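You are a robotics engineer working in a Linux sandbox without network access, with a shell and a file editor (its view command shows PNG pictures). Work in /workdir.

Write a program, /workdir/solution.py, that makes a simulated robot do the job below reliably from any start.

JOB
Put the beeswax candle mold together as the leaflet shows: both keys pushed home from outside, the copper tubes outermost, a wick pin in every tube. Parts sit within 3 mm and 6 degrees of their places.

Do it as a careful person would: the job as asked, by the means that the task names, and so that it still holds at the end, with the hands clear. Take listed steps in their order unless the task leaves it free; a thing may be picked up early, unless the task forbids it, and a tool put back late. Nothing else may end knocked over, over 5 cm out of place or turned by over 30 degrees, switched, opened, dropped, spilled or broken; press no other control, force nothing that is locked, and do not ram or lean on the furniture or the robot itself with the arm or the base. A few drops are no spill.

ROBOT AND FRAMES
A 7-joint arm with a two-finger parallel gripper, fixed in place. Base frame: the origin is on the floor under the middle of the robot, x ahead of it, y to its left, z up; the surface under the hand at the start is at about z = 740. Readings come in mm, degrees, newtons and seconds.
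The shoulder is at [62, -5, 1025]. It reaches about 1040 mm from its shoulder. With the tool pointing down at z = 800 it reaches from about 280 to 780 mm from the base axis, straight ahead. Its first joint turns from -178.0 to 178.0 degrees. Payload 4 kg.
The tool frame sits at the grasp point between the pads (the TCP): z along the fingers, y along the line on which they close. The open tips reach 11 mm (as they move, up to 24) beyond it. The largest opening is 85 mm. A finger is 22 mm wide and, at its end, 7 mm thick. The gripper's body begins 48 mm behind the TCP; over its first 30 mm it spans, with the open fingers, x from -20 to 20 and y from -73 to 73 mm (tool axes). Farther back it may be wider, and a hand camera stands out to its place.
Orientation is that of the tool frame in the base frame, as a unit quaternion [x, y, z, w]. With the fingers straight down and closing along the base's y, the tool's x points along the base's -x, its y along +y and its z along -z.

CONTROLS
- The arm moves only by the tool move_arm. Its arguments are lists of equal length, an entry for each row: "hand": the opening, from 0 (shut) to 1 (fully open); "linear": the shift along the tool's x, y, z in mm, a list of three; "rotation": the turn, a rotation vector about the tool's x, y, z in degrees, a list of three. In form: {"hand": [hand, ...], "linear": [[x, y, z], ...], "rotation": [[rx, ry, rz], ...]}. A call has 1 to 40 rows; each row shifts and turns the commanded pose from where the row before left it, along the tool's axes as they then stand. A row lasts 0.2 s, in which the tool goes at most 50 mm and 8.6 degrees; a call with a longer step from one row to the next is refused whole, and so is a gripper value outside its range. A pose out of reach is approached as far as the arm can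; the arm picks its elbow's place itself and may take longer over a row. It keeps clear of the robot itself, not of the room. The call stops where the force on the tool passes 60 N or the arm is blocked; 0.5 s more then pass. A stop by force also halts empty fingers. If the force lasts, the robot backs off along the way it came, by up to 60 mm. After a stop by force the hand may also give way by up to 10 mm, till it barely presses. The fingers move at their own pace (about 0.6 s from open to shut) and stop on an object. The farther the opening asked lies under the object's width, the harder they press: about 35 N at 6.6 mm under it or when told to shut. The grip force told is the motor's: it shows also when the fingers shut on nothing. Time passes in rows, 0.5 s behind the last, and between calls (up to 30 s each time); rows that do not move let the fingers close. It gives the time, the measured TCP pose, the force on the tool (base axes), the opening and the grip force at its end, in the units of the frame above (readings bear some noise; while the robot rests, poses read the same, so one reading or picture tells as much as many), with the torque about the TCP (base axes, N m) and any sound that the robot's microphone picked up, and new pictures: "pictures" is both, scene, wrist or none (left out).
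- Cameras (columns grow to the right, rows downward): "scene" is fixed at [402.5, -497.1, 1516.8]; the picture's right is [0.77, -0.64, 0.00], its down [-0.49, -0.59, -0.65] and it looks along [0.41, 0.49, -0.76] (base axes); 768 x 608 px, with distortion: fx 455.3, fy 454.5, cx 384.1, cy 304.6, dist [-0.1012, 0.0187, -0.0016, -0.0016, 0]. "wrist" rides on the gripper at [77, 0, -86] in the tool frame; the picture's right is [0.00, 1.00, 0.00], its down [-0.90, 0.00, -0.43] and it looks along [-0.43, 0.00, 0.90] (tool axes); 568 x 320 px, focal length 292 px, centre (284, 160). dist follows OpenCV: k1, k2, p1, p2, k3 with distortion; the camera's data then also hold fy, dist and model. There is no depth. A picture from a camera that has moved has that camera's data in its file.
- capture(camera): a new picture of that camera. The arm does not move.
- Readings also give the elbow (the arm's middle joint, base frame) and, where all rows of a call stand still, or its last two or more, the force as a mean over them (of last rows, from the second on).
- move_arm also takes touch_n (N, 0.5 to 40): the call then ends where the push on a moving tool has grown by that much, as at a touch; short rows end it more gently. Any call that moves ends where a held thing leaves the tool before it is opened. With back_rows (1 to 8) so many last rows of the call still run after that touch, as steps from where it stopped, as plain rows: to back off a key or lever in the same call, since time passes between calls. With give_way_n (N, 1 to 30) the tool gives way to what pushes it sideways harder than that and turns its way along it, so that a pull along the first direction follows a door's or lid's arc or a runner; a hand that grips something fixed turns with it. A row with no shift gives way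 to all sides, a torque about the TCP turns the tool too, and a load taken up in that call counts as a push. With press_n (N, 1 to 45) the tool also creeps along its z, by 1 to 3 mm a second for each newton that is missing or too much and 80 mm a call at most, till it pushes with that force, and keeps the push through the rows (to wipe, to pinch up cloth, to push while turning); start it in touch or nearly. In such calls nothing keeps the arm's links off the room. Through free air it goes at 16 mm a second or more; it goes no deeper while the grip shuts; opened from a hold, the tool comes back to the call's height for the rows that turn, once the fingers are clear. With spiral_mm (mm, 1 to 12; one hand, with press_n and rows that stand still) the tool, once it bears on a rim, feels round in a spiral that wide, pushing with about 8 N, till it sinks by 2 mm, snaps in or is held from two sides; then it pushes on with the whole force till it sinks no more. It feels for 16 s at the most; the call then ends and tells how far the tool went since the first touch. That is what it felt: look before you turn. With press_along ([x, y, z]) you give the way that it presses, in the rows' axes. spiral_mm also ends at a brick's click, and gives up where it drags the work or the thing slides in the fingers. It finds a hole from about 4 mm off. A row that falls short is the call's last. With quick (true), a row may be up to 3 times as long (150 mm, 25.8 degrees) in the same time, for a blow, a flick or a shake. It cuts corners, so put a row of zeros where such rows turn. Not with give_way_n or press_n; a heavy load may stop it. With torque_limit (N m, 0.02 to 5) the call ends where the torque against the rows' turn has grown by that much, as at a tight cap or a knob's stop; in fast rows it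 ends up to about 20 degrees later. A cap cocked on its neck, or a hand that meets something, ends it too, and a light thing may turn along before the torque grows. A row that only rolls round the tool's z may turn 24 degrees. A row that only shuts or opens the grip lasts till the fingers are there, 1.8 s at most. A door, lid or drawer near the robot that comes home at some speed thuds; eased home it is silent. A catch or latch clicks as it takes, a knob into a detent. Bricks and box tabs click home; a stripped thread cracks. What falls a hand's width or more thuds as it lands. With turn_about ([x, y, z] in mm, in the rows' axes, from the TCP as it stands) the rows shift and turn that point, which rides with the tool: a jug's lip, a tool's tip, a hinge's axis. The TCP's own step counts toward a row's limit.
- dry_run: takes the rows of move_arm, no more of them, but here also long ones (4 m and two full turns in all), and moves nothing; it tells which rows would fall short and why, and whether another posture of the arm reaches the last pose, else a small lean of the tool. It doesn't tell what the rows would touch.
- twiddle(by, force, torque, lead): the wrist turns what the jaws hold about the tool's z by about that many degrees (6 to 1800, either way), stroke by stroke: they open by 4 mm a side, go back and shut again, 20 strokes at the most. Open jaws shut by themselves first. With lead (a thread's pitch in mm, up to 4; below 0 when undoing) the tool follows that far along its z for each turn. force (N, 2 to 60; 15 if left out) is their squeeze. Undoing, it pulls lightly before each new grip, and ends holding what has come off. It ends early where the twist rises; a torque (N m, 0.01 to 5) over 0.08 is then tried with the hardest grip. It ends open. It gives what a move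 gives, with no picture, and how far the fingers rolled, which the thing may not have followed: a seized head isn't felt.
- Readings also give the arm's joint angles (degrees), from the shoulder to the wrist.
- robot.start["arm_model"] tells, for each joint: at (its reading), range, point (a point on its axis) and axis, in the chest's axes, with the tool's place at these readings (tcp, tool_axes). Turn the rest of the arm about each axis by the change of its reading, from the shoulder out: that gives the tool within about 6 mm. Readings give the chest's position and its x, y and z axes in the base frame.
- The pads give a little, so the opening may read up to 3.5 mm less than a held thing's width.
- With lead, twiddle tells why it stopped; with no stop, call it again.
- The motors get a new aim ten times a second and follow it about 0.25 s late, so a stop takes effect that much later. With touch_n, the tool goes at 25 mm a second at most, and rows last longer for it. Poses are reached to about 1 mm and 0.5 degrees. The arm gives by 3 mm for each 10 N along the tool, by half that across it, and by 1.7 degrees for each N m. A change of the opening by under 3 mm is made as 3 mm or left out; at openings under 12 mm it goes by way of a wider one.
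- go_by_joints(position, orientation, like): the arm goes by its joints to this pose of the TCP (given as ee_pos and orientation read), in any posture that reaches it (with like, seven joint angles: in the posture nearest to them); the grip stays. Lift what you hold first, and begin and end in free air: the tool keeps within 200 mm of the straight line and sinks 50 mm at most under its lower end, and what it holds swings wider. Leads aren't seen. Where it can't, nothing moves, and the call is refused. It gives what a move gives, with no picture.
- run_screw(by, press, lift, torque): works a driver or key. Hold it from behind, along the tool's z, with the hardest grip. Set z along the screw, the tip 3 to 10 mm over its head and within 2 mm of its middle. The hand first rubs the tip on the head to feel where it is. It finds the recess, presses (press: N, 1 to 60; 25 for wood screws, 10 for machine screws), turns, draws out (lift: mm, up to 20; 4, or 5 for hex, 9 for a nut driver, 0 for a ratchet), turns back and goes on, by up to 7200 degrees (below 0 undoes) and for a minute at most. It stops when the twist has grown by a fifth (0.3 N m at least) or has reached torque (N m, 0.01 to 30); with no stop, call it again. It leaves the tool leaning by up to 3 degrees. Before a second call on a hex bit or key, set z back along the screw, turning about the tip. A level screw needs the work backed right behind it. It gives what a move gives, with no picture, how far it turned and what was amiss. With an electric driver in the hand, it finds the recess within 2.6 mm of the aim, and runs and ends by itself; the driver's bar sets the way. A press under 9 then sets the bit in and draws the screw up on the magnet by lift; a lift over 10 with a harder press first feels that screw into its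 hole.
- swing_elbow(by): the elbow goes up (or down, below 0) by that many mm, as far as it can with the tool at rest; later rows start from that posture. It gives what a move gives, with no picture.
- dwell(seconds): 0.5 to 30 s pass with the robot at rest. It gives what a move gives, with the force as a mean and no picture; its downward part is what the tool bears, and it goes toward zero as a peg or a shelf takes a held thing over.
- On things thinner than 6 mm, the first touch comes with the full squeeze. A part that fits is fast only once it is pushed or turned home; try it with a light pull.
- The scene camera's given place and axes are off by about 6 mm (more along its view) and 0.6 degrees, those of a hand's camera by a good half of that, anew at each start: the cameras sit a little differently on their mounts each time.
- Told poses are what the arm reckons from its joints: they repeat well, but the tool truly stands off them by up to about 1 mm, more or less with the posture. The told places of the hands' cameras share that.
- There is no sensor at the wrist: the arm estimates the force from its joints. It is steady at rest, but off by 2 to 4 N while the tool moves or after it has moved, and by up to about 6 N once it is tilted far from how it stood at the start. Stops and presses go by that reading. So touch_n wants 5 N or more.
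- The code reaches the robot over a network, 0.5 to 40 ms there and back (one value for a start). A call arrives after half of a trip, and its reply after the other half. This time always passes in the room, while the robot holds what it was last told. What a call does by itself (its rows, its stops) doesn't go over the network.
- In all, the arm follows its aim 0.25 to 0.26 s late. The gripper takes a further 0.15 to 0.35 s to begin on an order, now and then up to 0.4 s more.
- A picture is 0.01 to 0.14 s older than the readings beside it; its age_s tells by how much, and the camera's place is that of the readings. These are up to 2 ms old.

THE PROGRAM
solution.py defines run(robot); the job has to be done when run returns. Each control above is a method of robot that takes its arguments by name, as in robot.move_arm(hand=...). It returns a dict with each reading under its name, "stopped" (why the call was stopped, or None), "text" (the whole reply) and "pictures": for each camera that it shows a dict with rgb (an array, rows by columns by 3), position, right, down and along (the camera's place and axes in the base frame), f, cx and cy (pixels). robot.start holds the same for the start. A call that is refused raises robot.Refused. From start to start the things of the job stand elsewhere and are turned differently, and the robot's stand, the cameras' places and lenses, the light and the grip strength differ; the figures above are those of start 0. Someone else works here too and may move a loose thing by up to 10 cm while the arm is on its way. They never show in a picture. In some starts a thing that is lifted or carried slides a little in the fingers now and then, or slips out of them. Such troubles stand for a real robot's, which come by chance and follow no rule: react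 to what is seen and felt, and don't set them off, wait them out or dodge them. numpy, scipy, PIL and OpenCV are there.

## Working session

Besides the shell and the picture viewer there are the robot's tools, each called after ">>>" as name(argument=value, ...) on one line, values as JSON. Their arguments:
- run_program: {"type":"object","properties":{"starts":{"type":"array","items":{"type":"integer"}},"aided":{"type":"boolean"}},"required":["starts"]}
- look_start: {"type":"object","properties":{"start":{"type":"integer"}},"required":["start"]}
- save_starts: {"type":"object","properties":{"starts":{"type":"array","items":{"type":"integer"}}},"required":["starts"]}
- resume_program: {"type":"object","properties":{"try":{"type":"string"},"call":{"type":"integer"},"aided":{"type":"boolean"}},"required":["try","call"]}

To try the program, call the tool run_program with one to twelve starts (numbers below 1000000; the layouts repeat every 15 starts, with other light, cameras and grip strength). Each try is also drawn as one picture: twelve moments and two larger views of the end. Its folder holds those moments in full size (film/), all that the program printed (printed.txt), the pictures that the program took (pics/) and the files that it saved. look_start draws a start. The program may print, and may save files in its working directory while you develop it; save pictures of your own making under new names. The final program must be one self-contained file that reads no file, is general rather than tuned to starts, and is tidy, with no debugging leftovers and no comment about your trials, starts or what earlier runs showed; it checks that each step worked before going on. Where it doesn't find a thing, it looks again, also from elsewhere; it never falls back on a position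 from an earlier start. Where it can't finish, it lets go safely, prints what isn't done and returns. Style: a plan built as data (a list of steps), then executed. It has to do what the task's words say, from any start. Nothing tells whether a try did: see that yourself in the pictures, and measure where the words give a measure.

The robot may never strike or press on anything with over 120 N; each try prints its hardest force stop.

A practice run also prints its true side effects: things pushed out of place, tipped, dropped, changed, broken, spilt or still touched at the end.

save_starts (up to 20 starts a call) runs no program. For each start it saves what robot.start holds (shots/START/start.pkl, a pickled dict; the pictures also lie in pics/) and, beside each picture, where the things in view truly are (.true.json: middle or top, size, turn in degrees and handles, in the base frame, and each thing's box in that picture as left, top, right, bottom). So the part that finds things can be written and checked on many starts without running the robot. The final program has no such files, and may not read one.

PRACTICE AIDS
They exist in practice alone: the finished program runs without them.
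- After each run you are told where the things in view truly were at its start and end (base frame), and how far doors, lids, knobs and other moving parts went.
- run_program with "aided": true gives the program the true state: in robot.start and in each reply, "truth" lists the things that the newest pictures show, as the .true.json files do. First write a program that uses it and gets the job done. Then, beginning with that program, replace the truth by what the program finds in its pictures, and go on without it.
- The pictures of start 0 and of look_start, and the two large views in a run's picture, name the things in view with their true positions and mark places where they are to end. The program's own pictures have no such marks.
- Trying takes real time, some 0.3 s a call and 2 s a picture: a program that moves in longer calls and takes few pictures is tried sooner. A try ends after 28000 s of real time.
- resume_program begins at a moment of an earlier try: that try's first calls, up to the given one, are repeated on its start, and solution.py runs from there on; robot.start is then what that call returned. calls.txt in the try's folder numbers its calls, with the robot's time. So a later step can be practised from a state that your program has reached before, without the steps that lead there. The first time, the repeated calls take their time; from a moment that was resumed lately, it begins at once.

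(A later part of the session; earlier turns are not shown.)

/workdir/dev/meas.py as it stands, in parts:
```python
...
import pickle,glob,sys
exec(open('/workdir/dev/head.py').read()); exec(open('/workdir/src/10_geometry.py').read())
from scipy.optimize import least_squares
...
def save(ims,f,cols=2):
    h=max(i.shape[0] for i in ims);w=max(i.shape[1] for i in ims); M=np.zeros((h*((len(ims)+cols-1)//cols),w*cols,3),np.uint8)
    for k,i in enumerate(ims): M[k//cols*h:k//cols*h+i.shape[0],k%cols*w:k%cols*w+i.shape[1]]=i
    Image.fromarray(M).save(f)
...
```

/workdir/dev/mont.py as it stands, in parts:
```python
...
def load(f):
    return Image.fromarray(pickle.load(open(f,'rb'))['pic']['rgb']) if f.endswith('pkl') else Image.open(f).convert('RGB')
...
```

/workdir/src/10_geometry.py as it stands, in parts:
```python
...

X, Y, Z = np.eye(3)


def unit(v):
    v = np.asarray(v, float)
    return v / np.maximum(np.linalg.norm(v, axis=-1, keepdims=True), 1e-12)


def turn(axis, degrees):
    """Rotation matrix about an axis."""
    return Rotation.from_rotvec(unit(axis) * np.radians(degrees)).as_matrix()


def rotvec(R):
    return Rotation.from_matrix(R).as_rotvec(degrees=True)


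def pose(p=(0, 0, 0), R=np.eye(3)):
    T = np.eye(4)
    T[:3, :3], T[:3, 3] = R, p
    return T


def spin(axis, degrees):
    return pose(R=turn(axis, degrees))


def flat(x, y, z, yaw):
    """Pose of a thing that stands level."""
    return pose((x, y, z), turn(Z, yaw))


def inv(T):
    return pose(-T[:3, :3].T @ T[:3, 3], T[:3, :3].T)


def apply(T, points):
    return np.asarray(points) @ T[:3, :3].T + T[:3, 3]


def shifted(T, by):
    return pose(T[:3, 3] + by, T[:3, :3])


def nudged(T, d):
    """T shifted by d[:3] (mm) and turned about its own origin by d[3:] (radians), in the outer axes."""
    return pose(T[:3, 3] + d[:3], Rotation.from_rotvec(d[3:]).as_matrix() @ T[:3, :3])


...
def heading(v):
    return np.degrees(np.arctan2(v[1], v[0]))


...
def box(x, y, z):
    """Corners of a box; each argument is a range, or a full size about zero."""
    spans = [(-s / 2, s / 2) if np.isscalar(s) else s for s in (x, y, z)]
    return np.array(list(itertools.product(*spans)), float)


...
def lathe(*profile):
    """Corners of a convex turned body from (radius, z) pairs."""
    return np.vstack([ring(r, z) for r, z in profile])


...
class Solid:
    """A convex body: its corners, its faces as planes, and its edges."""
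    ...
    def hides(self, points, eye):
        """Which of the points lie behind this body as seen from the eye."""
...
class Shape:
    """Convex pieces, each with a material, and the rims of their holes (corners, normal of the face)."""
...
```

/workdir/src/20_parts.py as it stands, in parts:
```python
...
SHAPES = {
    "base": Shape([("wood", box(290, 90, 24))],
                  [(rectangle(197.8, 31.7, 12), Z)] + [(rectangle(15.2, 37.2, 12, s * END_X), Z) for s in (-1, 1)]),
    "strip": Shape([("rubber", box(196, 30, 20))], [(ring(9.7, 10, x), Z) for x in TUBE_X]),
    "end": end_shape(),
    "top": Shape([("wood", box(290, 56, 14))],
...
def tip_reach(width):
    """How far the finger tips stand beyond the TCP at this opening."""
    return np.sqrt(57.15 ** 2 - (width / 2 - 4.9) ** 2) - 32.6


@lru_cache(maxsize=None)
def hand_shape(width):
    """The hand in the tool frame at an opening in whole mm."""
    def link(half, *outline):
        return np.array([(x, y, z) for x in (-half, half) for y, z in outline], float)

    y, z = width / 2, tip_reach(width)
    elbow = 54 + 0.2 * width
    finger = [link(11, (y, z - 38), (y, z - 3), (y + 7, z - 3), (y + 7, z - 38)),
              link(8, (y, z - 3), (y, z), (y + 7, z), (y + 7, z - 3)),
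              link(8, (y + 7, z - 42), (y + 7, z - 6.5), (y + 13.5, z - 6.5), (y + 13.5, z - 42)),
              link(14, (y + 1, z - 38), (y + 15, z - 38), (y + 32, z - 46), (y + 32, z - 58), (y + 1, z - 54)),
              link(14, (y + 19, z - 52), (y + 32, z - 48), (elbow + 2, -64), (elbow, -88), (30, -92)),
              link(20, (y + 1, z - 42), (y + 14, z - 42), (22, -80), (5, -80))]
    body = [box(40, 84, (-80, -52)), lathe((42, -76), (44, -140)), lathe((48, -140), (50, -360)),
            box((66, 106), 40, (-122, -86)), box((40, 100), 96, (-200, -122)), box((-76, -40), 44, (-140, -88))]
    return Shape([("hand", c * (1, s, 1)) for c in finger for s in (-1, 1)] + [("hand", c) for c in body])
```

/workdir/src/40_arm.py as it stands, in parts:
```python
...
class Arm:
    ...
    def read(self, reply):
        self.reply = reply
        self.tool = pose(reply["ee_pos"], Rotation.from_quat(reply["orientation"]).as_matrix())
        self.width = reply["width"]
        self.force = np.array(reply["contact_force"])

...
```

View /workdir/start0/pics/000_scene.png

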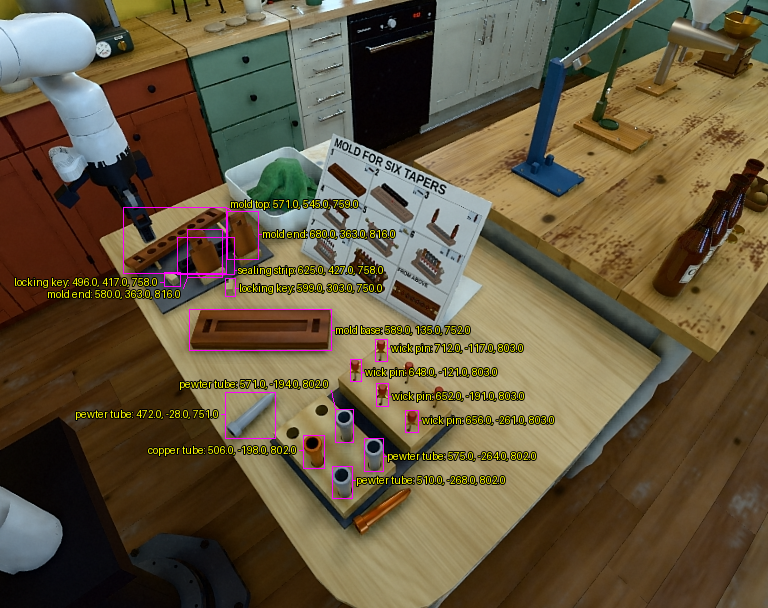

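```bash
cd /workdir && cat > dev/sv.py <<'E'
import sys,pickle,glob,numpy as np
from PIL import Image
def sv(s): return pickle.load(open(sorted(glob.glob(f'/workdir/runs/*_start{s}/survey.pkl'))[-1],'rb'))
if __name__=='__main__':
    d=sv(int(sys.argv[1])); ims=[r['pictures']['wrist']['rgb'] for r in d[1:]]
    ims=ims[:9]
    M=np.vstack([np.hstack(ims[i:i+3]) for i in (0,3,6)]); Image.fromarray(M).save('/workdir/v/a.png')
E
python dev/sv.py 22; python - <<'E'
import sys; sys.path.insert(0,'/workdir/dev')
from sv import *
d=sv(22); r=d[2]; print({k:(v if k not in('pictures','truth','text') else '...') for k,v in r.items()}); print(r['text']); print({k:v for k,v in r['pictures']['wrist'].items() if k!='rgb'}); print(r['truth'][:2]); print(d[0].keys()); print({k:v for k,v in d[0]['pictures']['scene'].items() if k!='rgb'}); print(d[0]['arm_model'])
E
```

```text
{'stopped': None, 'text': '...', 't': 11.1, 'ee_pos': [534.0, 448.8, 1039.5], 'orientation': [0.916, 0.334, 0.21, -0.075], 'contact_force': [0.0, -1.1, 2.7], 'mean force': [0.18, -0.81, 2.43], 'moment': [0.27, 0.19, 0.03], 'width': 85.2, 'grasp_force': 0.1, 'joint angles': [43.7, 30.3, -1.1, 72.6, 3.4, 51.5, -5.9], 'elbow': [217.0, 143.1, 1387.9], "joints allow a turn about the tool's z of": [200.0, -210.0], 'chest position': [-0.0, 0.1, 1024.8], 'chest axes': [[1.0, 0.0, 0.0], [0.0, 1.0, 0.0], [0.0, 0.0, 1.0]], 'truth': '...', 'pictures': '...'}
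t: 11.1
ee_pos: [534.0, 448.8, 1039.5]
orientation: [0.916, 0.334, 0.21, -0.075]
contact_force: [0.0, -1.1, 2.7]
mean force: [0.18, -0.81, 2.43]
moment: [0.27, 0.19, 0.03]
width: 85.2
grasp_force: 0.1
joint angles: [43.7, 30.3, -1.1, 72.6, 3.4, 51.5, -5.9]
elbow: [217.0, 143.1, 1387.9]
joints allow a turn about the tool's z of: [200.0, -210.0]
chest position: [-0.0, 0.1, 1024.8]
chest axes: [[1.0, 0.0, 0.0], [0.0, 1.0, 0.0], [0.0, 0.0, 1.0]]
{'position': array([ 558.1,  469.3, 1150.3]), 'right': array([ 0.6431, -0.7658,  0.0032]), 'down': array([-0.7658, -0.6431, -0.0065]), 'along': array([ 0.0071,  0.0017, -1.    ]), 'f': 291.8, 'cx': 284.0, 'cy': 160.0, 'age_s': 0.05}
[{'name': 'mold base', 'centre': [538.0, 212.0, 752.0], 'size': [290.0, 90.0, 24.0], 'yaw': -116.0, 'tilt': 0, 'foot_top_z': [740.0, 764.0]}, {'name': 'sealing strip', 'centre': [534.0, 528.0, 758.0], 'size': [196.0, 30.0, 20.0], 'yaw': 0.0, 'tilt': 0, 'foot_top_z': [748.0, 768.0]}]
dict_keys(['stopped', 'text', 't', 'ee_pos', 'orientation', 'contact_force', 'moment', 'width', 'grasp_force', 'joint angles', 'elbow', 'chest position', 'chest axes', 'truth', 'pictures', 'arm_model'])
{'position': array([ 221.4, -495.9, 1357.3]), 'right': array([ 0.9484, -0.3171,  0.    ]), 'down': array([-0.212 , -0.6342, -0.7435]), 'along': array([ 0.2357,  0.7052, -0.6687]), 'f': 410.3, 'cx': 384.1, 'cy': 304.6, 'fy': 409.6, 'dist': array([-0.1012,  0.0187, -0.0016, -0.0016,  0.    ]), 'model': 'radial', 'age_s': 0.039}
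{'at': [17.82, 14.06, 37.29, 81.77, -8.37, 87.11, -161.11], 'range': [[-175.0, 175.0], [-126.0, 126.0], [-175.0, 175.0], [2.0, 145.0], [-175.0, 175.0], [-117.0, 117.0], [-175.0, 175.0]], 'point': [[60.0, 0.0, -128.4], [61.6, -5.1, 0.0], [112.3, 4.5, 204.1], [162.9, 26.1, 407.2], [361.7, -36.0, 395.3], [461.7, -70.4, 389.8], [461.3, -70.4, 222.3]], 'axis': [[0.0, 0.0, 1.0], [-0.306, 0.952, 0.0], [-0.2313, -0.0744, -0.97], [0.316, 0.9373, -0.1472], [-0.9438, 0.3264, 0.0525], [0.3267, 0.9451, -0.0018], [0.0024, 0.0011, 1.0]], 'slides': [False, False, False, False, False, False, False], 'tcp': [461.0, -70.5, 80.3], 'tool_axes': [[-1.0, 0.0031, 0.0024], [0.0031, 1.0, -0.0011], [-0.0024, -0.0011, -1.0]]}
```

View /workdir/v/a.png

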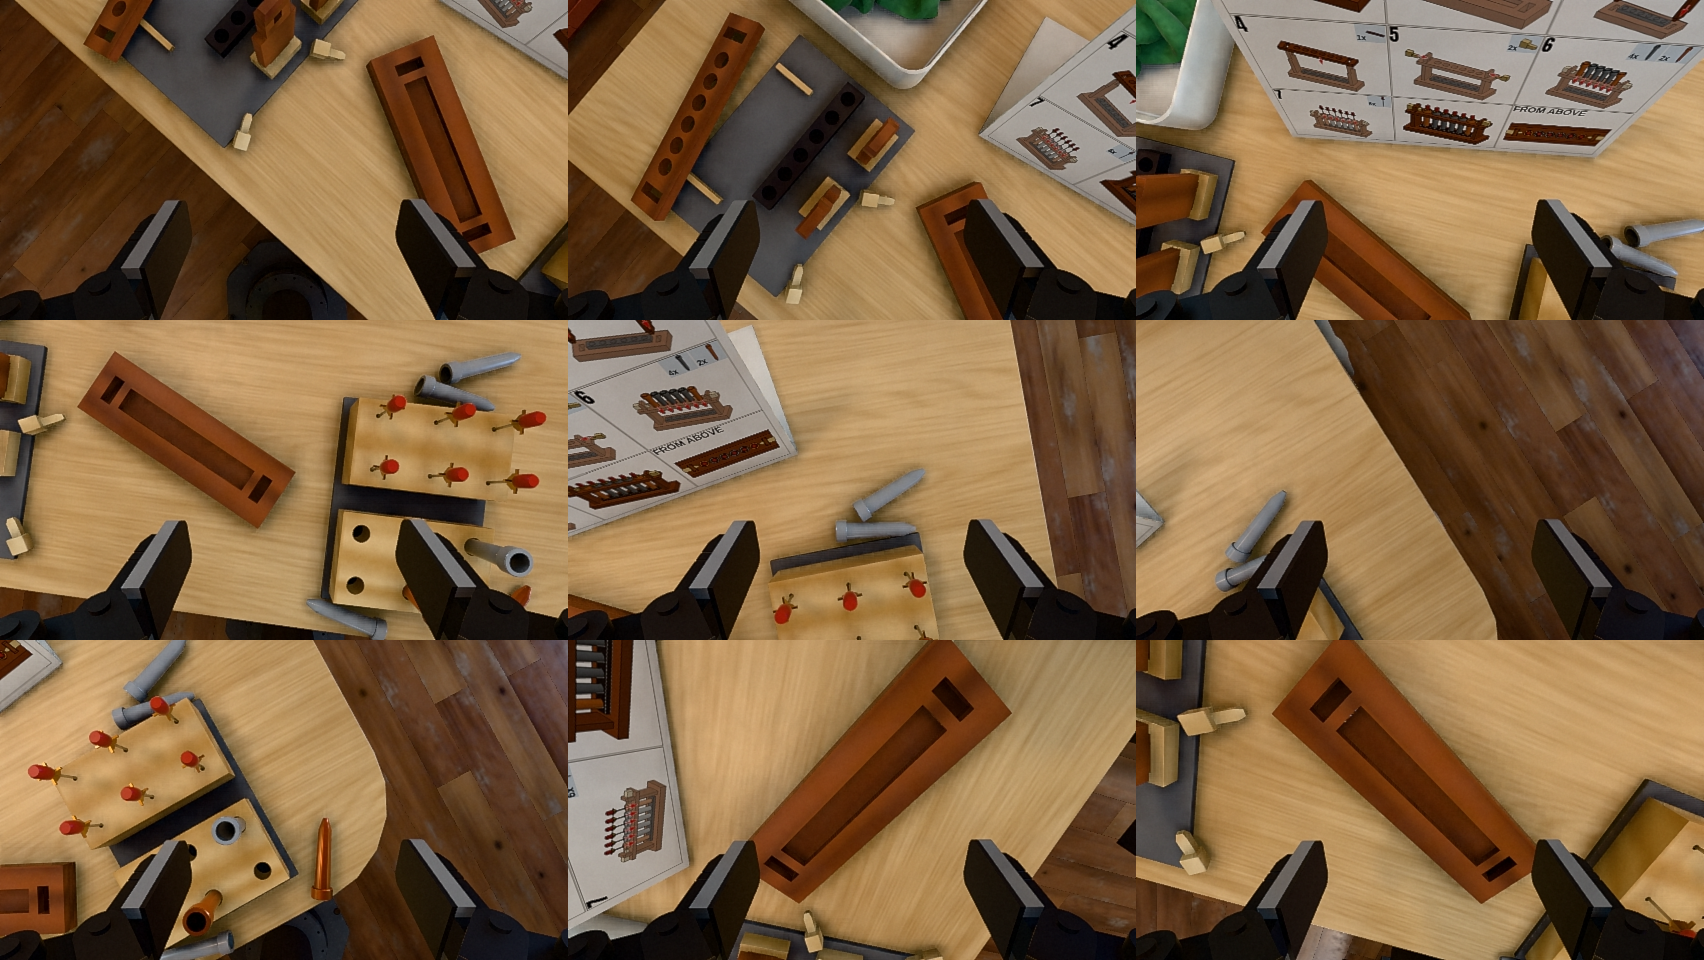

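```bash
cd /workdir && python - <<'E'
import sys; sys.path.insert(0,'/workdir/dev')
from sv import *
ims=[sv(s)[4]['pictures']['wrist']['rgb'] for s in (15,16,19,20,21,23,24,25,26,27,28,29)]
M=np.vstack([np.hstack(ims[i:i+3]) for i in (0,3,6,9)]); Image.fromarray(M).save('/workdir/v/a.png')
E
```

```text
(no output)
```

View /workdir/v/a.png

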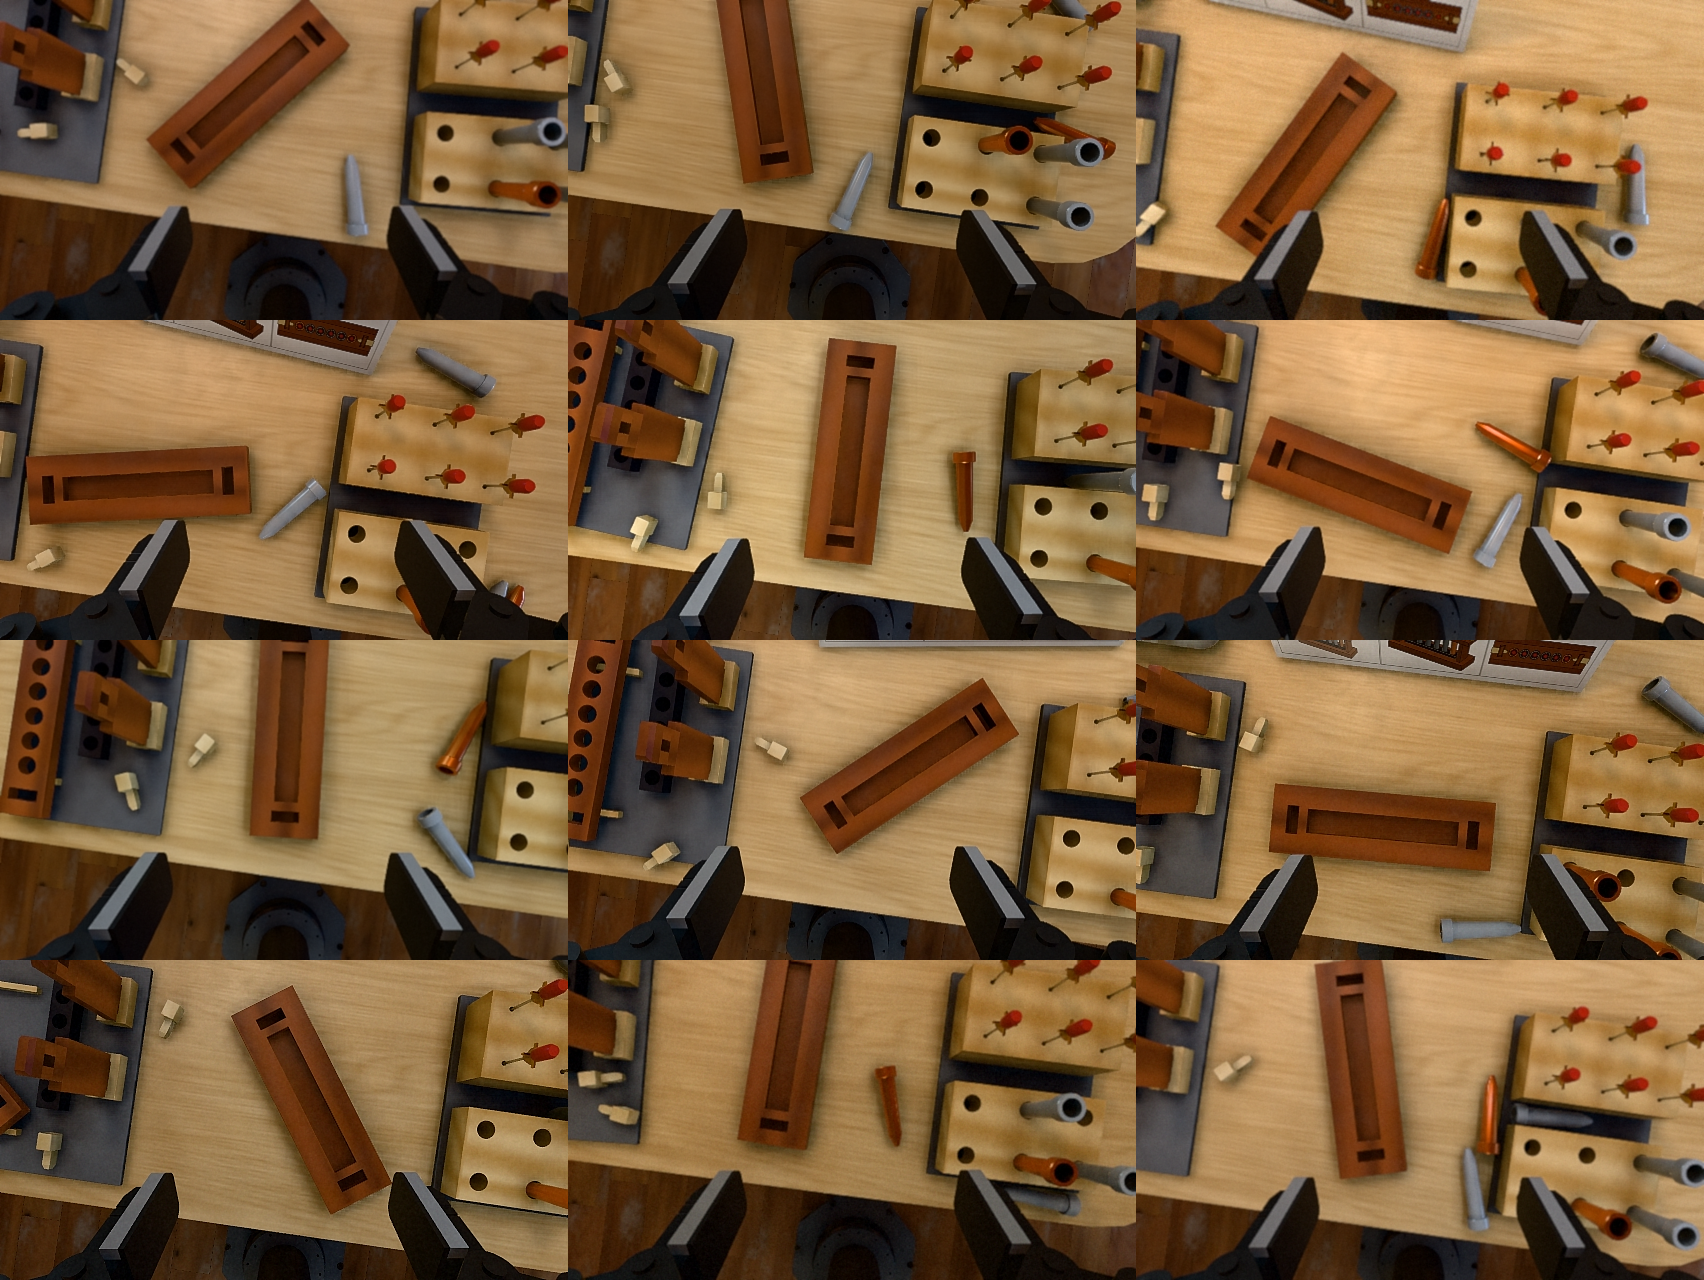

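```bash
cd /workdir && cat > src/30_view.py <<'E'


# ---------------------------------------------------------------- pictures

def tones(rgb):
    """Two colour ratios and the brightness of each pixel, all as logarithms."""
    r, g, b = np.moveaxis(np.log(cv2.GaussianBlur(rgb.astype(np.float32), (0, 0), 0.8) + 6), -1, 0)
    return np.stack([r - g, b - g, (r + g) / 2], -1)


class View:
    """A picture of the hand camera. `mount` is a one-item list with the camera's true place on its told one."""

    def __init__(self, picture, tool, width, mount):
        self.rgb, self.f = picture["rgb"], picture["f"]
        self.centre = np.array([picture["cx"], picture["cy"]]) - 0.5
        if "dist" in picture:
            lens = np.array([[self.f, 0, self.centre[0]], [0, picture["fy"], self.centre[1]], Z])
            self.rgb = cv2.undistort(self.rgb, lens, np.array(picture["dist"]), None, lens * (1, self.f / lens[1, 1], 1))
        axes = np.column_stack([picture[k] for k in ("right", "down", "along")])
        self.told = pose(picture["position"], Rotation.from_matrix(axes).as_matrix())
        self.size = np.array(self.rgb.shape[1::-1])
        self.tool, self.width, self.mount = tool, width, mount
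        self.patches = {}

    @property
    def camera(self):
        return self.told @ self.mount[0]

    def project(self, points):
        """Pixel and depth of points given in the base frame."""
        q = apply(inv(self.camera), points)
        return q[..., :2] / np.maximum(q[..., 2:], 1.0) * self.f + self.centre, q[..., 2]

    def rays(self, pixels):
        return np.insert((pixels - self.centre) / self.f, 2, 1.0, axis=-1) @ self.camera[:3, :3].T

    def at_height(self, pixels, z):
        rays, eye = self.rays(pixels), self.camera[:3, 3]
        return eye + rays * (z - eye[2]) / np.minimum(rays[..., 2:], -1e-3)

    @cached_property
    def lab(self):
        lab = cv2.cvtColor(self.rgb.astype(np.float32) / 255, cv2.COLOR_RGB2Lab)
        return cv2.GaussianBlur(lab * np.float32([1, 0.7, 0.7]), (0, 0), 0.6)

    def patch(self, solid, T):
        """The window of the picture that a convex body covers, and its depth there."""
        pixels, depth = self.project(apply(T, solid.corners))
        low, high = np.clip([pixels.min(0) - 1, pixels.max(0) + 2], 0, self.size).astype(int)
        if depth.max() < 1 or (high <= low).any():
            return None
        rays = self.rays(np.stack(np.meshgrid(np.arange(low[0], high[0]), np.arange(low[1], high[1])), -1))
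        slope = np.tensordot((solid.normals @ T[:3, :3].T).astype(np.float32), rays.astype(np.float32), (1, 2))
        gap = solid.normals @ apply(inv(T), self.camera[:3, 3]) + solid.offsets
        with np.errstate(divide="ignore", invalid="ignore"):
            cut = -gap.astype(np.float32)[:, None, None] / slope
        enter, leave = np.where(slope < 0, cut, 0).max(0), np.where(slope > 0, cut, FAR).min(0)
        return np.s_[low[1]:high[1], low[0]:high[0]], np.where(enter < leave, enter, FAR)

    def render(self, bodies):
        """Depth picture of (shape, pose) pairs."""
        depth = np.full(self.rgb.shape[:2], FAR, np.float32)
        for shape, T in bodies:
            key = (id(shape), (inv(self.camera) @ T).round(3).tobytes())
            if key not in self.patches:
                self.patches[key] = [p for p in (self.patch(s, T) for s in shape.solids) if p]
            for window, patch in self.patches[key]:
                np.minimum(depth[window], patch, out=depth[window])
        return depth

    def cover(self, bodies):
        """Depth from which on these bodies and the fingers hide what lies behind, with a margin round them."""
        fingers = self.render([(finger_shape(round(self.width)), self.tool)])
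        depth = np.minimum(cv2.erode(fingers, np.ones((11, 11))), cv2.erode(self.render(bodies), np.ones((3, 3))) + 4)
        depth[:3], depth[-3:], depth[:, :3], depth[:, -3:] = 0, 0, 0, 0
        return depth

    def seen(self, points, cover):
        """Which points are in plain view, and their pixels."""
        pixels, depth = self.project(points)
        whole = np.clip(np.rint(pixels), 0, self.size - 1).astype(int)
        return (depth > 20) & (depth < cover[whole[..., 1], whole[..., 0]]), pixels, whole

    def edges(self, shape, T, cover):
        """The shape's visible edge points: in the base frame, as pixels, and the edges' normals in the picture."""
        points, tangents, n1, n2, crease = shape.outline
        eye = apply(inv(T), self.camera[:3, 3])
        towards = unit(eye - points)
        a, b = (towards * n1).sum(1), (towards * n2).sum(1)
        i = np.flatnonzero(((a > 0) != (b > 0)) | (crease & (a > 0.1) & (b > 0.1)))
        i = i[self.seen(apply(T, points[i]), cover)[0]]
        for solid in shape.solids:
            i = i[~solid.hides(points[i], eye)]
        world = apply(T, points[i])
        pixels = self.project(world)[0]
        along = self.project(apply(T, points[i] + 0.1 * tangents[i]))[0] - pixels
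        return world, pixels, unit(along)[:, ::-1] * (1, -1)

    def nearest_edge(self, pixels, normals, reach):
        """Along each normal, the distance to the likeliest edge within reach (pixels) and its contrast."""
        steps = np.arange(-reach - 1, reach + 1.01, 0.5)
        profile = 0
        for side in (-1, 0, 1):
            grid = pixels[:, None] + steps[:, None] * normals[:, None] + side * normals[:, None, ::-1] * (1, -1)
            profile = profile + cv2.remap(self.lab, grid.astype(np.float32), None, cv2.INTER_CUBIC,
                                          borderMode=cv2.BORDER_REPLICATE) / 3
        slope = np.linalg.norm(profile[:, 2:] - profile[:, :-2], axis=2)
        before, here, after, steps = slope[:, :-2], slope[:, 1:-1], slope[:, 2:], steps[2:-2]
        merit = (here >= before) * (here > after) * np.minimum(here, 8) * np.exp(-(steps / reach) ** 2)
        best = np.arange(len(pixels)), merit.argmax(1)
        shift = (before - after)[best] / np.minimum((before - 2 * here + after)[best], -1e-6)
        return steps[best[1]] + 0.25 * np.clip(shift, -2, 2), here[best] * (merit[best] > 0)

    def misfit(self, shape, T, cover, reach):
        """For each visible edge point: its place, its distance from the picture's edge (pixels), how that
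        shrinks as the point moves, and the contrast of that edge."""
        world, pixels, normals = self.edges(shape, T, cover)
        if not len(world):
            return world, np.zeros(0), world, np.zeros(0)
        offset, contrast = self.nearest_edge(pixels, normals, reach)
        q = apply(inv(self.camera), world)
        slope = np.column_stack([normals, -(normals * q[:, :2]).sum(1) / q[:, 2]]) * self.f / q[:, 2:]
        return world, offset, slope @ self.camera[:3, :3].T, contrast
E
python - <<'E'
import re
p='/workdir/src/20_parts.py'; s=open(p).read()
i=s.index('@lru_cache')
s=s[:i]+'''@lru_cache(maxsize=None)
def finger_shape(width):
    """Both fingers in the tool frame at an opening in whole mm."""
    def link(half, *outline):
        return np.array([(x, y, z) for x in (-half, half) for y, z in outline], float)

    y, z = width / 2, tip_reach(width)
    elbow = 54 + 0.2 * width
    finger = [link(11, (y, z - 38), (y, z - 3), (y + 7, z - 3), (y + 7, z - 38)),
              link(8, (y, z - 3), (y, z), (y + 7, z), (y + 7, z - 3)),
              link(8, (y + 7, z - 42), (y + 7, z - 6.5), (y + 13.5, z - 6.5), (y + 13.5, z - 42)),
              link(14, (y + 1, z - 38), (y + 15, z - 38), (y + 32, z - 46), (y + 32, z - 58), (y + 1, z - 54)),
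              link(14, (y + 19, z - 52), (y + 32, z - 48), (elbow + 2, -64), (elbow, -88), (30, -92)),
              link(20, (y + 1, z - 42), (y + 14, z - 42), (22, -80), (5, -80))]
    return Shape([("hand", c * (1, s, 1)) for c in finger for s in (-1, 1)])


WRIST = Shape([("hand", c) for c in (
    box(40, 84, (-80, -52)), lathe((42, -76), (44, -140)), lathe((48, -140), (50, -360)),
    box((66, 106), 40, (-122, -86)), box((40, 100), 96, (-200, -122)), box((-76, -40), 44, (-140, -88)))])
'''
open(p,'w').write(s)
p='/workdir/src/10_geometry.py'; s=open(p).read()
s=s.replace("X, Y, Z = np.eye(3)\n","X, Y, Z = np.eye(3)\nFAR = 1e4\n"); open(p,'w').write(s)
E
cat > dev/lib.py <<'E'
import glob,pickle,sys,time,os
from PIL import Image
for _f in sorted(glob.glob('/workdir/src/*.py')): exec(compile(open(_f).read(),_f,'exec'))
np.set_printoptions(precision=2,suppress=True,linewidth=170)
def sv(s): return pickle.load(open(sorted(glob.glob(f'/workdir/runs/*_start{s}/survey.pkl'))[-1],'rb'))
def mkview(r,mount,cam='wrist'):
    return View(r['pictures'][cam],pose(r['ee_pos'],Rotation.from_quat(r['orientation']).as_matrix()),r['width'],mount)
def save(ims,f='/workdir/v/a.png',cols=2):
    h=max(i.shape[0] for i in ims);w=max(i.shape[1] for i in ims); M=np.zeros((h*((len(ims)+cols-1)//cols),w*cols,3),np.uint8)
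    for k,i in enumerate(ims): M[k//cols*h:k//cols*h+i.shape[0],k%cols*w:k%cols*w+i.shape[1]]=i
    Image.fromarray(M).save(f)
def overlay(v,bodies,scale=2,crop=None,fingers=False,free=False):
    im=cv2.resize(v.rgb,None,fx=scale,fy=scale,interpolation=cv2.INTER_CUBIC)
    for k,(sh,T) in enumerate(bodies):
        cov=np.full(v.rgb.shape[:2],FAR) if free else v.cover([b for j,b in enumerate(bodies) if j!=k])
        for u in (v.edges(sh,T,cov)[1]+.5)*scale-.5:
            if np.abs(u).max()<5000: cv2.circle(im,(int(round(u[0])),int(round(u[1]))),1 if scale>1.6 else 0,(0,255,255),-1)
    if fingers:
        m=cv2.resize((v.render([(finger_shape(round(v.width)),v.tool)])<FAR).astype(np.uint8),None,fx=scale,fy=scale)
        im[cv2.morphologyEx(m,cv2.MORPH_GRADIENT,np.ones((2,2)))>0]=(255,0,255)
    if crop is not None: im=im[int(crop[1]*scale):int(crop[3]*scale),int(crop[0]*scale):int(crop[2]*scale)]
    return im
GOOD=[15,16,19,20,21,22,23,24,25,26,27,28,29]
E
cat > dev/t1.py <<'E'
exec(open('/workdir/dev/lib.py').read())
def calib(views,T):
    mount=views[0].mount; sh=SHAPES['base']
    for reach in (8,6,4,3,2,1.5,1.5):
        H=np.diag(1/np.r_[20,20,1,.003,.003,.1,5,5,5,.01,.01,.01]**2); g=np.zeros(12)
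        for v in views:
            P,off,sl,c=v.misfit(sh,T,v.cover([]),reach)
            C=v.camera; R=C[:3,:3]
            J=np.c_[sl,np.cross(P-T[:3,3],sl),-sl@R,-np.cross(P-C[:3,3],sl)@R]
            w=np.minimum(c/5,1)**2/(1+(off/(reach/4))**2)
            H+=J.T@(J*w[:,None]); g+=J.T@(w*off)
        d=np.linalg.solve(H,g); T=nudged(T,d[:6]); mount[0]=mount[0]@nudged(np.eye(4),d[6:])
    return T
out={}
for s in GOOD:
    d=sv(s); mount=[np.eye(4)]; views=[mkview(r,mount) for r in d[1:]]
    b=[t for t in d[0]['truth'] if t['name']=='mold base'][0]
    t=time.time(); T=calib(views,flat(*b['centre'],b['yaw']))
    print(s,b['centre'],b['yaw'],T[:3,3],round(heading(T[:3,0]),2),T[:2,2]*57.3,'mount',mount[0][:3,3],rotvec(mount[0][:3,:3]),round(time.time()-t,1))
    out[s]=(mount[0],T)
pickle.dump(out,open('/workdir/dev/cal.pkl','wb'))
save([overlay(v,[(SHAPES['base'],T)],1.5,fingers=True) for v in views[-2:]])
E
python dev/t1.py
```

```text
15 [589.0, 135.0, 752.0] -40.0 [587.97 135.06 749.73] -39.99 [0.17 0.11] mount [-3.64  0.8  -4.48] [ 0.33  0.2  -0.01] 0.8
16 [605.0, 202.0, 752.0] 17.0 [604.93 202.68 752.08] 16.56 [ 0.02 -0.16] mount [-0.97  1.15  4.  ] [ 0.07  0.37 -0.28] 0.6
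19 [486.0, 223.0, 752.0] 151.0 [486.55 224.44 752.8 ] 151.63 [-0.35 -0.03] mount [ 0.4   0.5  -5.35] [ 0.21 -0.44  0.45] 0.5
20 [465.0, 263.0, 752.0] 101.0 [465.01 262.38 751.31] 100.97 [-0.14  0.  ] mount [-4.7   2.84  2.32] [-0.46  0.37 -0.1 ] 0.6
21 [544.0, 81.0, 752.0] 1.0 [544.4   80.8  750.71] 1.34 [-0.01  0.03] mount [-2.64 -3.78  4.19] [-0.02  0.11  0.25] 0.6
22 [538.0, 212.0, 752.0] -116.0 [538.09 211.14 751.7 ] -116.22 [0.13 0.03] mount [-4.71  4.72  1.22] [0.31 0.04 0.23] 0.6
23 [486.0, 152.0, 752.0] 78.0 [486.34 151.62 750.96] 77.74 [ 0.13 -0.07] mount [-1.77  0.91 -4.74] [ 0.15  0.2  -0.16] 0.5
24 [603.0, 75.0, 752.0] -175.0 [602.76  75.23 750.59] -175.09 [-0.04 -0.12] mount [ 1.63 -1.25  6.62] [-0.07  0.07 -0.  ] 0.6
25 [560.0, -3.0, 752.0] 132.0 [558.68  -2.71 749.97] 131.58 [0.27 0.12] mount [0.07 0.33 3.54] [-0.32  0.58 -0.13] 0.6
26 [465.0, 114.0, 752.0] 93.0 [464.96 114.36 752.06] 92.71 [-0.14  0.03] mount [-1.7  -0.48  4.31] [0.18 0.19 0.17] 0.5
27 [537.0, 40.0, 752.0] 35.0 [536.53  40.31 753.63] 34.86 [ 0.01 -0.14] mount [-1.02  0.6   3.1 ] [0.19 0.34 0.15] 0.5
28 [605.0, 167.0, 752.0] -2.0 [603.75 167.77 751.37] -1.85 [ 0.03 -0.1 ] mount [1.47 0.7  3.22] [ 0.08 -0.24  0.27] 0.5
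29 [568.0, 159.0, 752.0] -165.0 [567.85 159.5  750.28] -165.05 [ 0.02 -0.17] mount [ 0.83 -4.19 -2.69] [ 0.07  0.03 -0.01] 0.5
```

View /workdir/v/a.png

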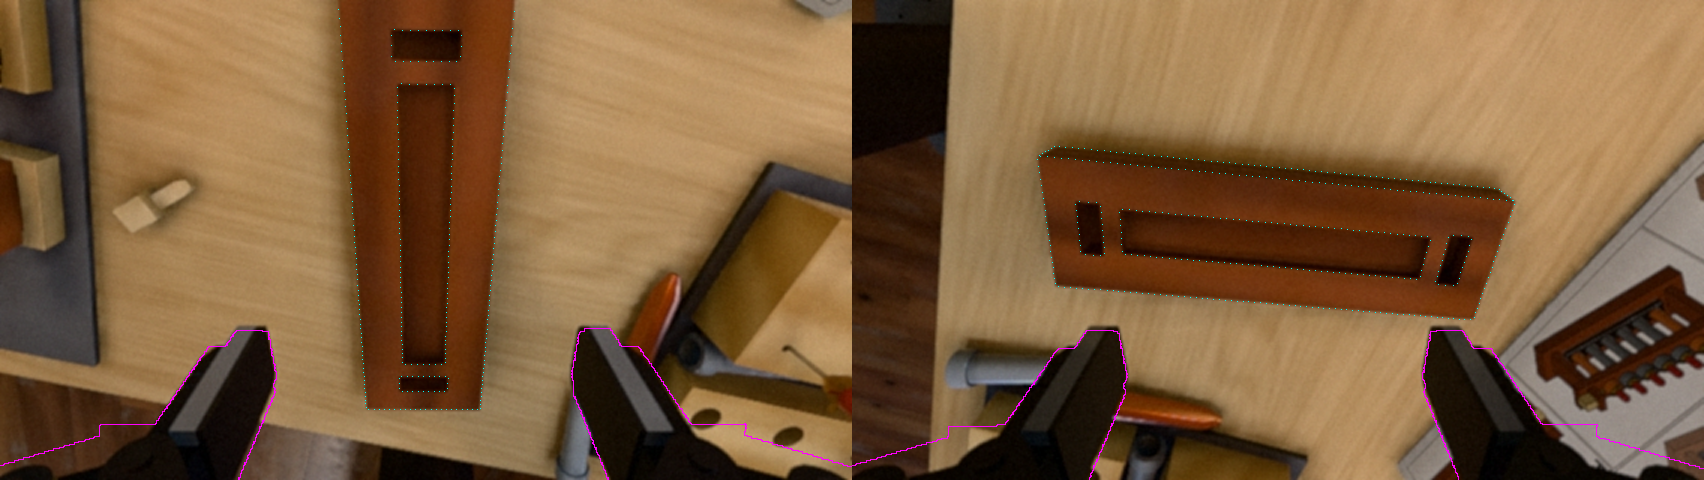

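```bash
cd /workdir && cat >> dev/lib.py <<'E'
KIND={'mold base':'base','sealing strip':'strip','mold end':'end','mold top':'top','locking key':'key','pewter tube':'pewter','copper tube':'copper','wick pin':'pin'}
def truths(replies):
    out=[]
    for r in replies:
        for t in r.get('truth') or []:
            if t['name'] in KIND and not any(o['name']==t['name'] and np.linalg.norm(np.subtract(o['centre'],t['centre']))<8 for o in out): out.append(t)
    return out
E
cat > dev/t2.py <<'E'
exec(open('/workdir/dev/lib.py').read())
d=sv(22)
for t in truths(d): print({k:v for k,v in t.items()})
E
python dev/t2.py
```

```text
{'name': 'mold base', 'centre': [538.0, 212.0, 752.0], 'size': [290.0, 90.0, 24.0], 'yaw': -116.0, 'tilt': 0, 'foot_top_z': [740.0, 764.0]}
{'name': 'sealing strip', 'centre': [534.0, 528.0, 758.0], 'size': [196.0, 30.0, 20.0], 'yaw': 0.0, 'tilt': 0, 'foot_top_z': [748.0, 768.0]}
{'name': 'mold end', 'centre': [488.0, 464.0, 816.0], 'size': [14.0, 56.0, 134.0], 'yaw': -90.0, 'tilt': 0, 'foot_top_z': [749.0, 883.0]}
{'name': 'locking key', 'centre': [537.0, 411.0, 754.0], 'size': [48.0, 18.0, 20.0], 'yaw': 120.0, 'tilt': 13, 'foot_top_z': [738.0, 769.0]}
{'name': 'mold end', 'centre': [588.0, 464.0, 816.0], 'size': [14.0, 56.0, 134.0], 'yaw': -90.0, 'tilt': 0, 'foot_top_z': [749.0, 883.0]}
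{'name': 'locking key', 'centre': [381.0, 424.0, 756.0], 'size': [48.0, 18.0, 20.0], 'yaw': -156.0, 'tilt': 22, 'foot_top_z': [740.0, 772.0]}
{'name': 'mold top', 'centre': [469.0, 671.0, 756.0], 'size': [290.0, 56.0, 14.0], 'yaw': 12.0, 'tilt': 21, 'foot_top_z': [740.0, 773.0]}
{'name': 'copper tube', 'centre': [385.0, -100.0, 802.0], 'size': [29.0, 28.0, 108.0], 'yaw': -89.0, 'tilt': 0, 'foot_top_z': [748.0, 856.0]}
{'name': 'wick pin', 'centre': [529.0, -28.0, 803.0], 'size': [26.0, 26.0, 111.0], 'yaw': -89.0, 'tilt': 2, 'foot_top_z': [748.0, 859.0]}
{'name': 'pewter tube', 'centre': [331.0, -30.0, 751.0], 'size': [29.0, 28.0, 108.0], 'yaw': -12.0, 'tilt': 87, 'foot_top_z': [734.0, 768.0]}
{'name': 'wick pin', 'centre': [531.0, -98.0, 803.0], 'size': [26.0, 26.0, 111.0], 'yaw': -89.0, 'tilt': 2, 'foot_top_z': [748.0, 859.0]}
{'name': 'pewter tube', 'centre': [694.0, -171.0, 751.0], 'size': [29.0, 28.0, 108.0], 'yaw': -158.0, 'tilt': 87, 'foot_top_z': [734.0, 768.0]}
{'name': 'wick pin', 'centre': [533.0, -168.0, 803.0], 'size': [26.0, 26.0, 111.0], 'yaw': -89.0, 'tilt': 2, 'foot_top_z': [747.0, 860.0]}
{'name': 'pewter tube', 'centre': [646.0, -142.0, 751.0], 'size': [29.0, 28.0, 108.0], 'yaw': 172.0, 'tilt': 87, 'foot_top_z': [734.0, 768.0]}
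{'name': 'wick pin', 'centre': [594.0, -27.0, 803.0], 'size': [26.0, 26.0, 111.0], 'yaw': -89.0, 'tilt': 2, 'foot_top_z': [748.0, 859.0]}
{'name': 'pewter tube', 'centre': [451.0, -168.0, 802.0], 'size': [29.0, 28.0, 108.0], 'yaw': -89.0, 'tilt': 0, 'foot_top_z': [748.0, 856.0]}
```

```bash
cd /workdir && cat >> dev/lib.py <<'E'
def true_bodies(tr):
    """rough poses from truth lists: [(kind,T,exact)]"""
    out=[]
    for t in tr:
        k=KIND[t['name']]; T=flat(*t['centre'],t['yaw']); out.append((k,T,t['tilt']))
    e=[T for k,T,_ in out if k=='end']
    if len(e)==2:
        yaw=heading(e[0][:3,0])+90; c=(e[0][:3,3]+e[1][:3,3])/2-turn(Z,yaw)@[45,-72,0]; out.append(('tray',flat(c[0],c[1],740,yaw),0))
    p=np.array([T[:3,3] for k,T,_ in out if k=='pin'])
    if len(p)>=4:
        p=p[np.argsort(p[:,0])]; near=p[:3]; near=near[np.argsort(near[:,1])]; yaw=heading(near[2]-near[0])-90
        c=near.mean(0)-turn(Z,yaw)@[40,0,0]; out.append(('rack',flat(c[0],c[1],740,yaw),0))
    return out
E
cat > dev/t2.py <<'E'
exec(open('/workdir/dev/lib.py').read())
cal=pickle.load(open('/workdir/dev/cal.pkl','rb'))
rows=[];ims=[]
for s in GOOD:
    d=sv(s); M,Tb=cal[s]; M=M.copy(); mount=[M]; B=true_bodies(truths(d)); dz=Tb[2,3]-752
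    for vi,r in enumerate(d[1:]):
        v=mkview(r,mount); t=tones(v.rgb)
        pix=np.stack(np.meshgrid(np.arange(568),np.arange(320)),-1); G=v.at_height(pix,740)
        lab=np.full((320,568),'',dtype='U8'); dep=np.full((320,568),FAR,np.float32)
        fing=cv2.erode(v.render([(finger_shape(85),v.tool)]),np.ones((15,15)))<FAR
        for k,T,tilt in B:
            T=shifted(T,dz*Z); ok=tilt<3
            if k in('pewter','copper') and tilt>80:
                best=None
                for sg in(1,-1):
                    pass
                T=T@spin(Y,90); ok=True; sol=[(k,Solid(lathe((7,-30),(7,30))))]
            else: sol=list(zip(SHAPES[k].materials,SHAPES[k].solids))
            for m,so in sol:
                p=v.patch(so,T)
                if p:
                    w,pt=p; nearer=pt<dep[w]; dep[w][nearer]=pt[nearer]; lab[w][nearer]=m if ok else 'x'
        near=(np.linalg.norm(G[...,:2]-Tb[:2,3],axis=-1)<170)&(cv2.erode(dep,np.ones((15,15)))>=FAR)&(G[...,0]>430)&(G[...,0]<720)
        lab[near]='table'; lab[fing]='x'
        rough=(np.abs(t[...,0]-.28)<.15)&(np.abs(t[...,1]+.45)<.25)&(t[...,2]>4.6)
        ref=np.median(t[rough],0)
        for m in set(lab.ravel())-{'','x'}:
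            k=cv2.erode((lab==m).astype(np.uint8),np.ones((3,3) if m in('red','cream','copper','pewter') else (5,5)))>0
            if k.sum()>10:
                x=t[k]; x=x[np.random.randint(len(x),size=min(len(x),200))]; rows.append((s,vi,m,ref,x,rough.mean()))
pickle.dump(rows,open('/workdir/dev/colrows.pkl','wb'))
refs=np.array([r[3] for r in rows if r[2]=='table']); print('ref',np.percentile(refs,[0,5,50,95,100],axis=0).T, min(r[5] for r in rows))
for m in sorted({r[2] for r in rows}):
    x=np.vstack([r[4]-r[3] for r in rows if r[2]==m]); print(m,len(x),np.percentile(x,[5,25,50,75,95],axis=0).T.round(2).tolist())
import matplotlib
E
python dev/t2.py
```

```text
ref [[ 0.16  0.17  0.23  0.26  0.26]
 [-0.5  -0.48 -0.4  -0.36 -0.34]
 [ 4.92  4.95  5.09  5.2   5.3 ]] 0.20966659330985915
brass 649 [[-0.01, 0.04, 0.09, 0.19, 0.27], [-1.55, -0.72, -0.29, -0.14, -0.01], [-0.79, -0.55, -0.38, -0.18, -0.02]]
copper 5407 [[0.06, 0.45, 0.55, 0.62, 0.88], [-1.81, -1.5, -1.02, -0.37, 0.41], [-3.06, -1.45, -0.82, -0.59, -0.45]]
cream 12658 [[-0.1, -0.08, -0.06, -0.03, 0.02], [-0.26, -0.02, 0.06, 0.11, 0.15], [-0.61, -0.3, 0.02, 0.11, 0.19]]
pewter 13392 [[-0.29, -0.22, -0.08, -0.0, 0.06], [-0.38, -0.05, 0.18, 0.42, 0.49], [-2.1, -0.77, -0.4, -0.23, -0.1]]
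pine 25574 [[-0.04, 0.01, 0.05, 0.1, 0.18], [-1.16, -0.47, -0.22, -0.08, 0.01], [-0.87, -0.49, -0.29, -0.08, 0.06]]
red 10229 [[0.27, 0.64, 1.03, 1.21, 1.35], [-1.34, -0.96, -0.72, -0.48, -0.04], [-1.11, -0.96, -0.84, -0.7, -0.4]]
rubber 9899 [[-0.25, -0.07, 0.06, 0.15, 0.28], [0.22, 0.36, 0.44, 0.55, 0.74], [-3.25, -3.03, -2.23, -1.85, -1.62]]
slate 25959 [[-0.3, -0.19, -0.15, -0.08, 0.12], [-0.02, 0.36, 0.41, 0.45, 0.67], [-2.37, -1.52, -1.15, -0.86, -0.66]]
table 24344 [[-0.02, -0.01, -0.0, 0.01, 0.03], [-0.07, -0.02, 0.01, 0.03, 0.05], [-0.13, -0.02, 0.02, 0.07, 0.14]]
wood 22649 [[0.38, 0.45, 0.48, 0.51, 0.62], [-1.16, -0.93, -0.71, -0.52, -0.19], [-1.52, -1.01, -0.81, -0.65, -0.53]]Traceback (most recent call last):
  File "/workdir/dev/t2.py", line 35, in <module>
    import matplotlib
ModuleNotFoundError: No module named 'matplotlib'
```

```bash
cd /workdir && cat > dev/t3.py <<'E'
exec(open('/workdir/dev/lib.py').read())
rows=pickle.load(open('/workdir/dev/colrows.pkl','rb')); ims=[]
for m in 'table pine cream wood copper red pewter slate rubber brass'.split():
    x=np.vstack([r[4]-r[3] for r in rows if r[2]==m]); pair=[]
    for j,(lo,hi) in((1,(-2,1)),(2,(-3.5,.5))):
        h=np.histogram2d(x[:,j],x[:,0],bins=(75,100),range=((lo,hi),(-.5,1.5)))[0][::-1]
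        im=cv2.applyColorMap((255*np.log1p(h)/np.log1p(h.max())).astype(np.uint8),cv2.COLORMAP_INFERNO)[...,::-1]
        im=cv2.resize(im,None,fx=3,fy=3,interpolation=0)
        for g in np.arange(-.5,1.5,.5): im[:,int((g+.5)*150)]=(80,160,80) if g==0 else 60
        for g in np.arange(lo,hi,.5): im[min(224,int((hi-g)/(hi-lo)*225))]=(80,160,80) if g==0 else 60
        cv2.putText(im,m+(' bg' if j==1 else ' L'),(150,18),0,.6,(255,255,255)); pair.append(im)
    ims.append(np.vstack(pair))
save(ims,cols=5)
E
python dev/t3.py
```

```text
(no output)
```

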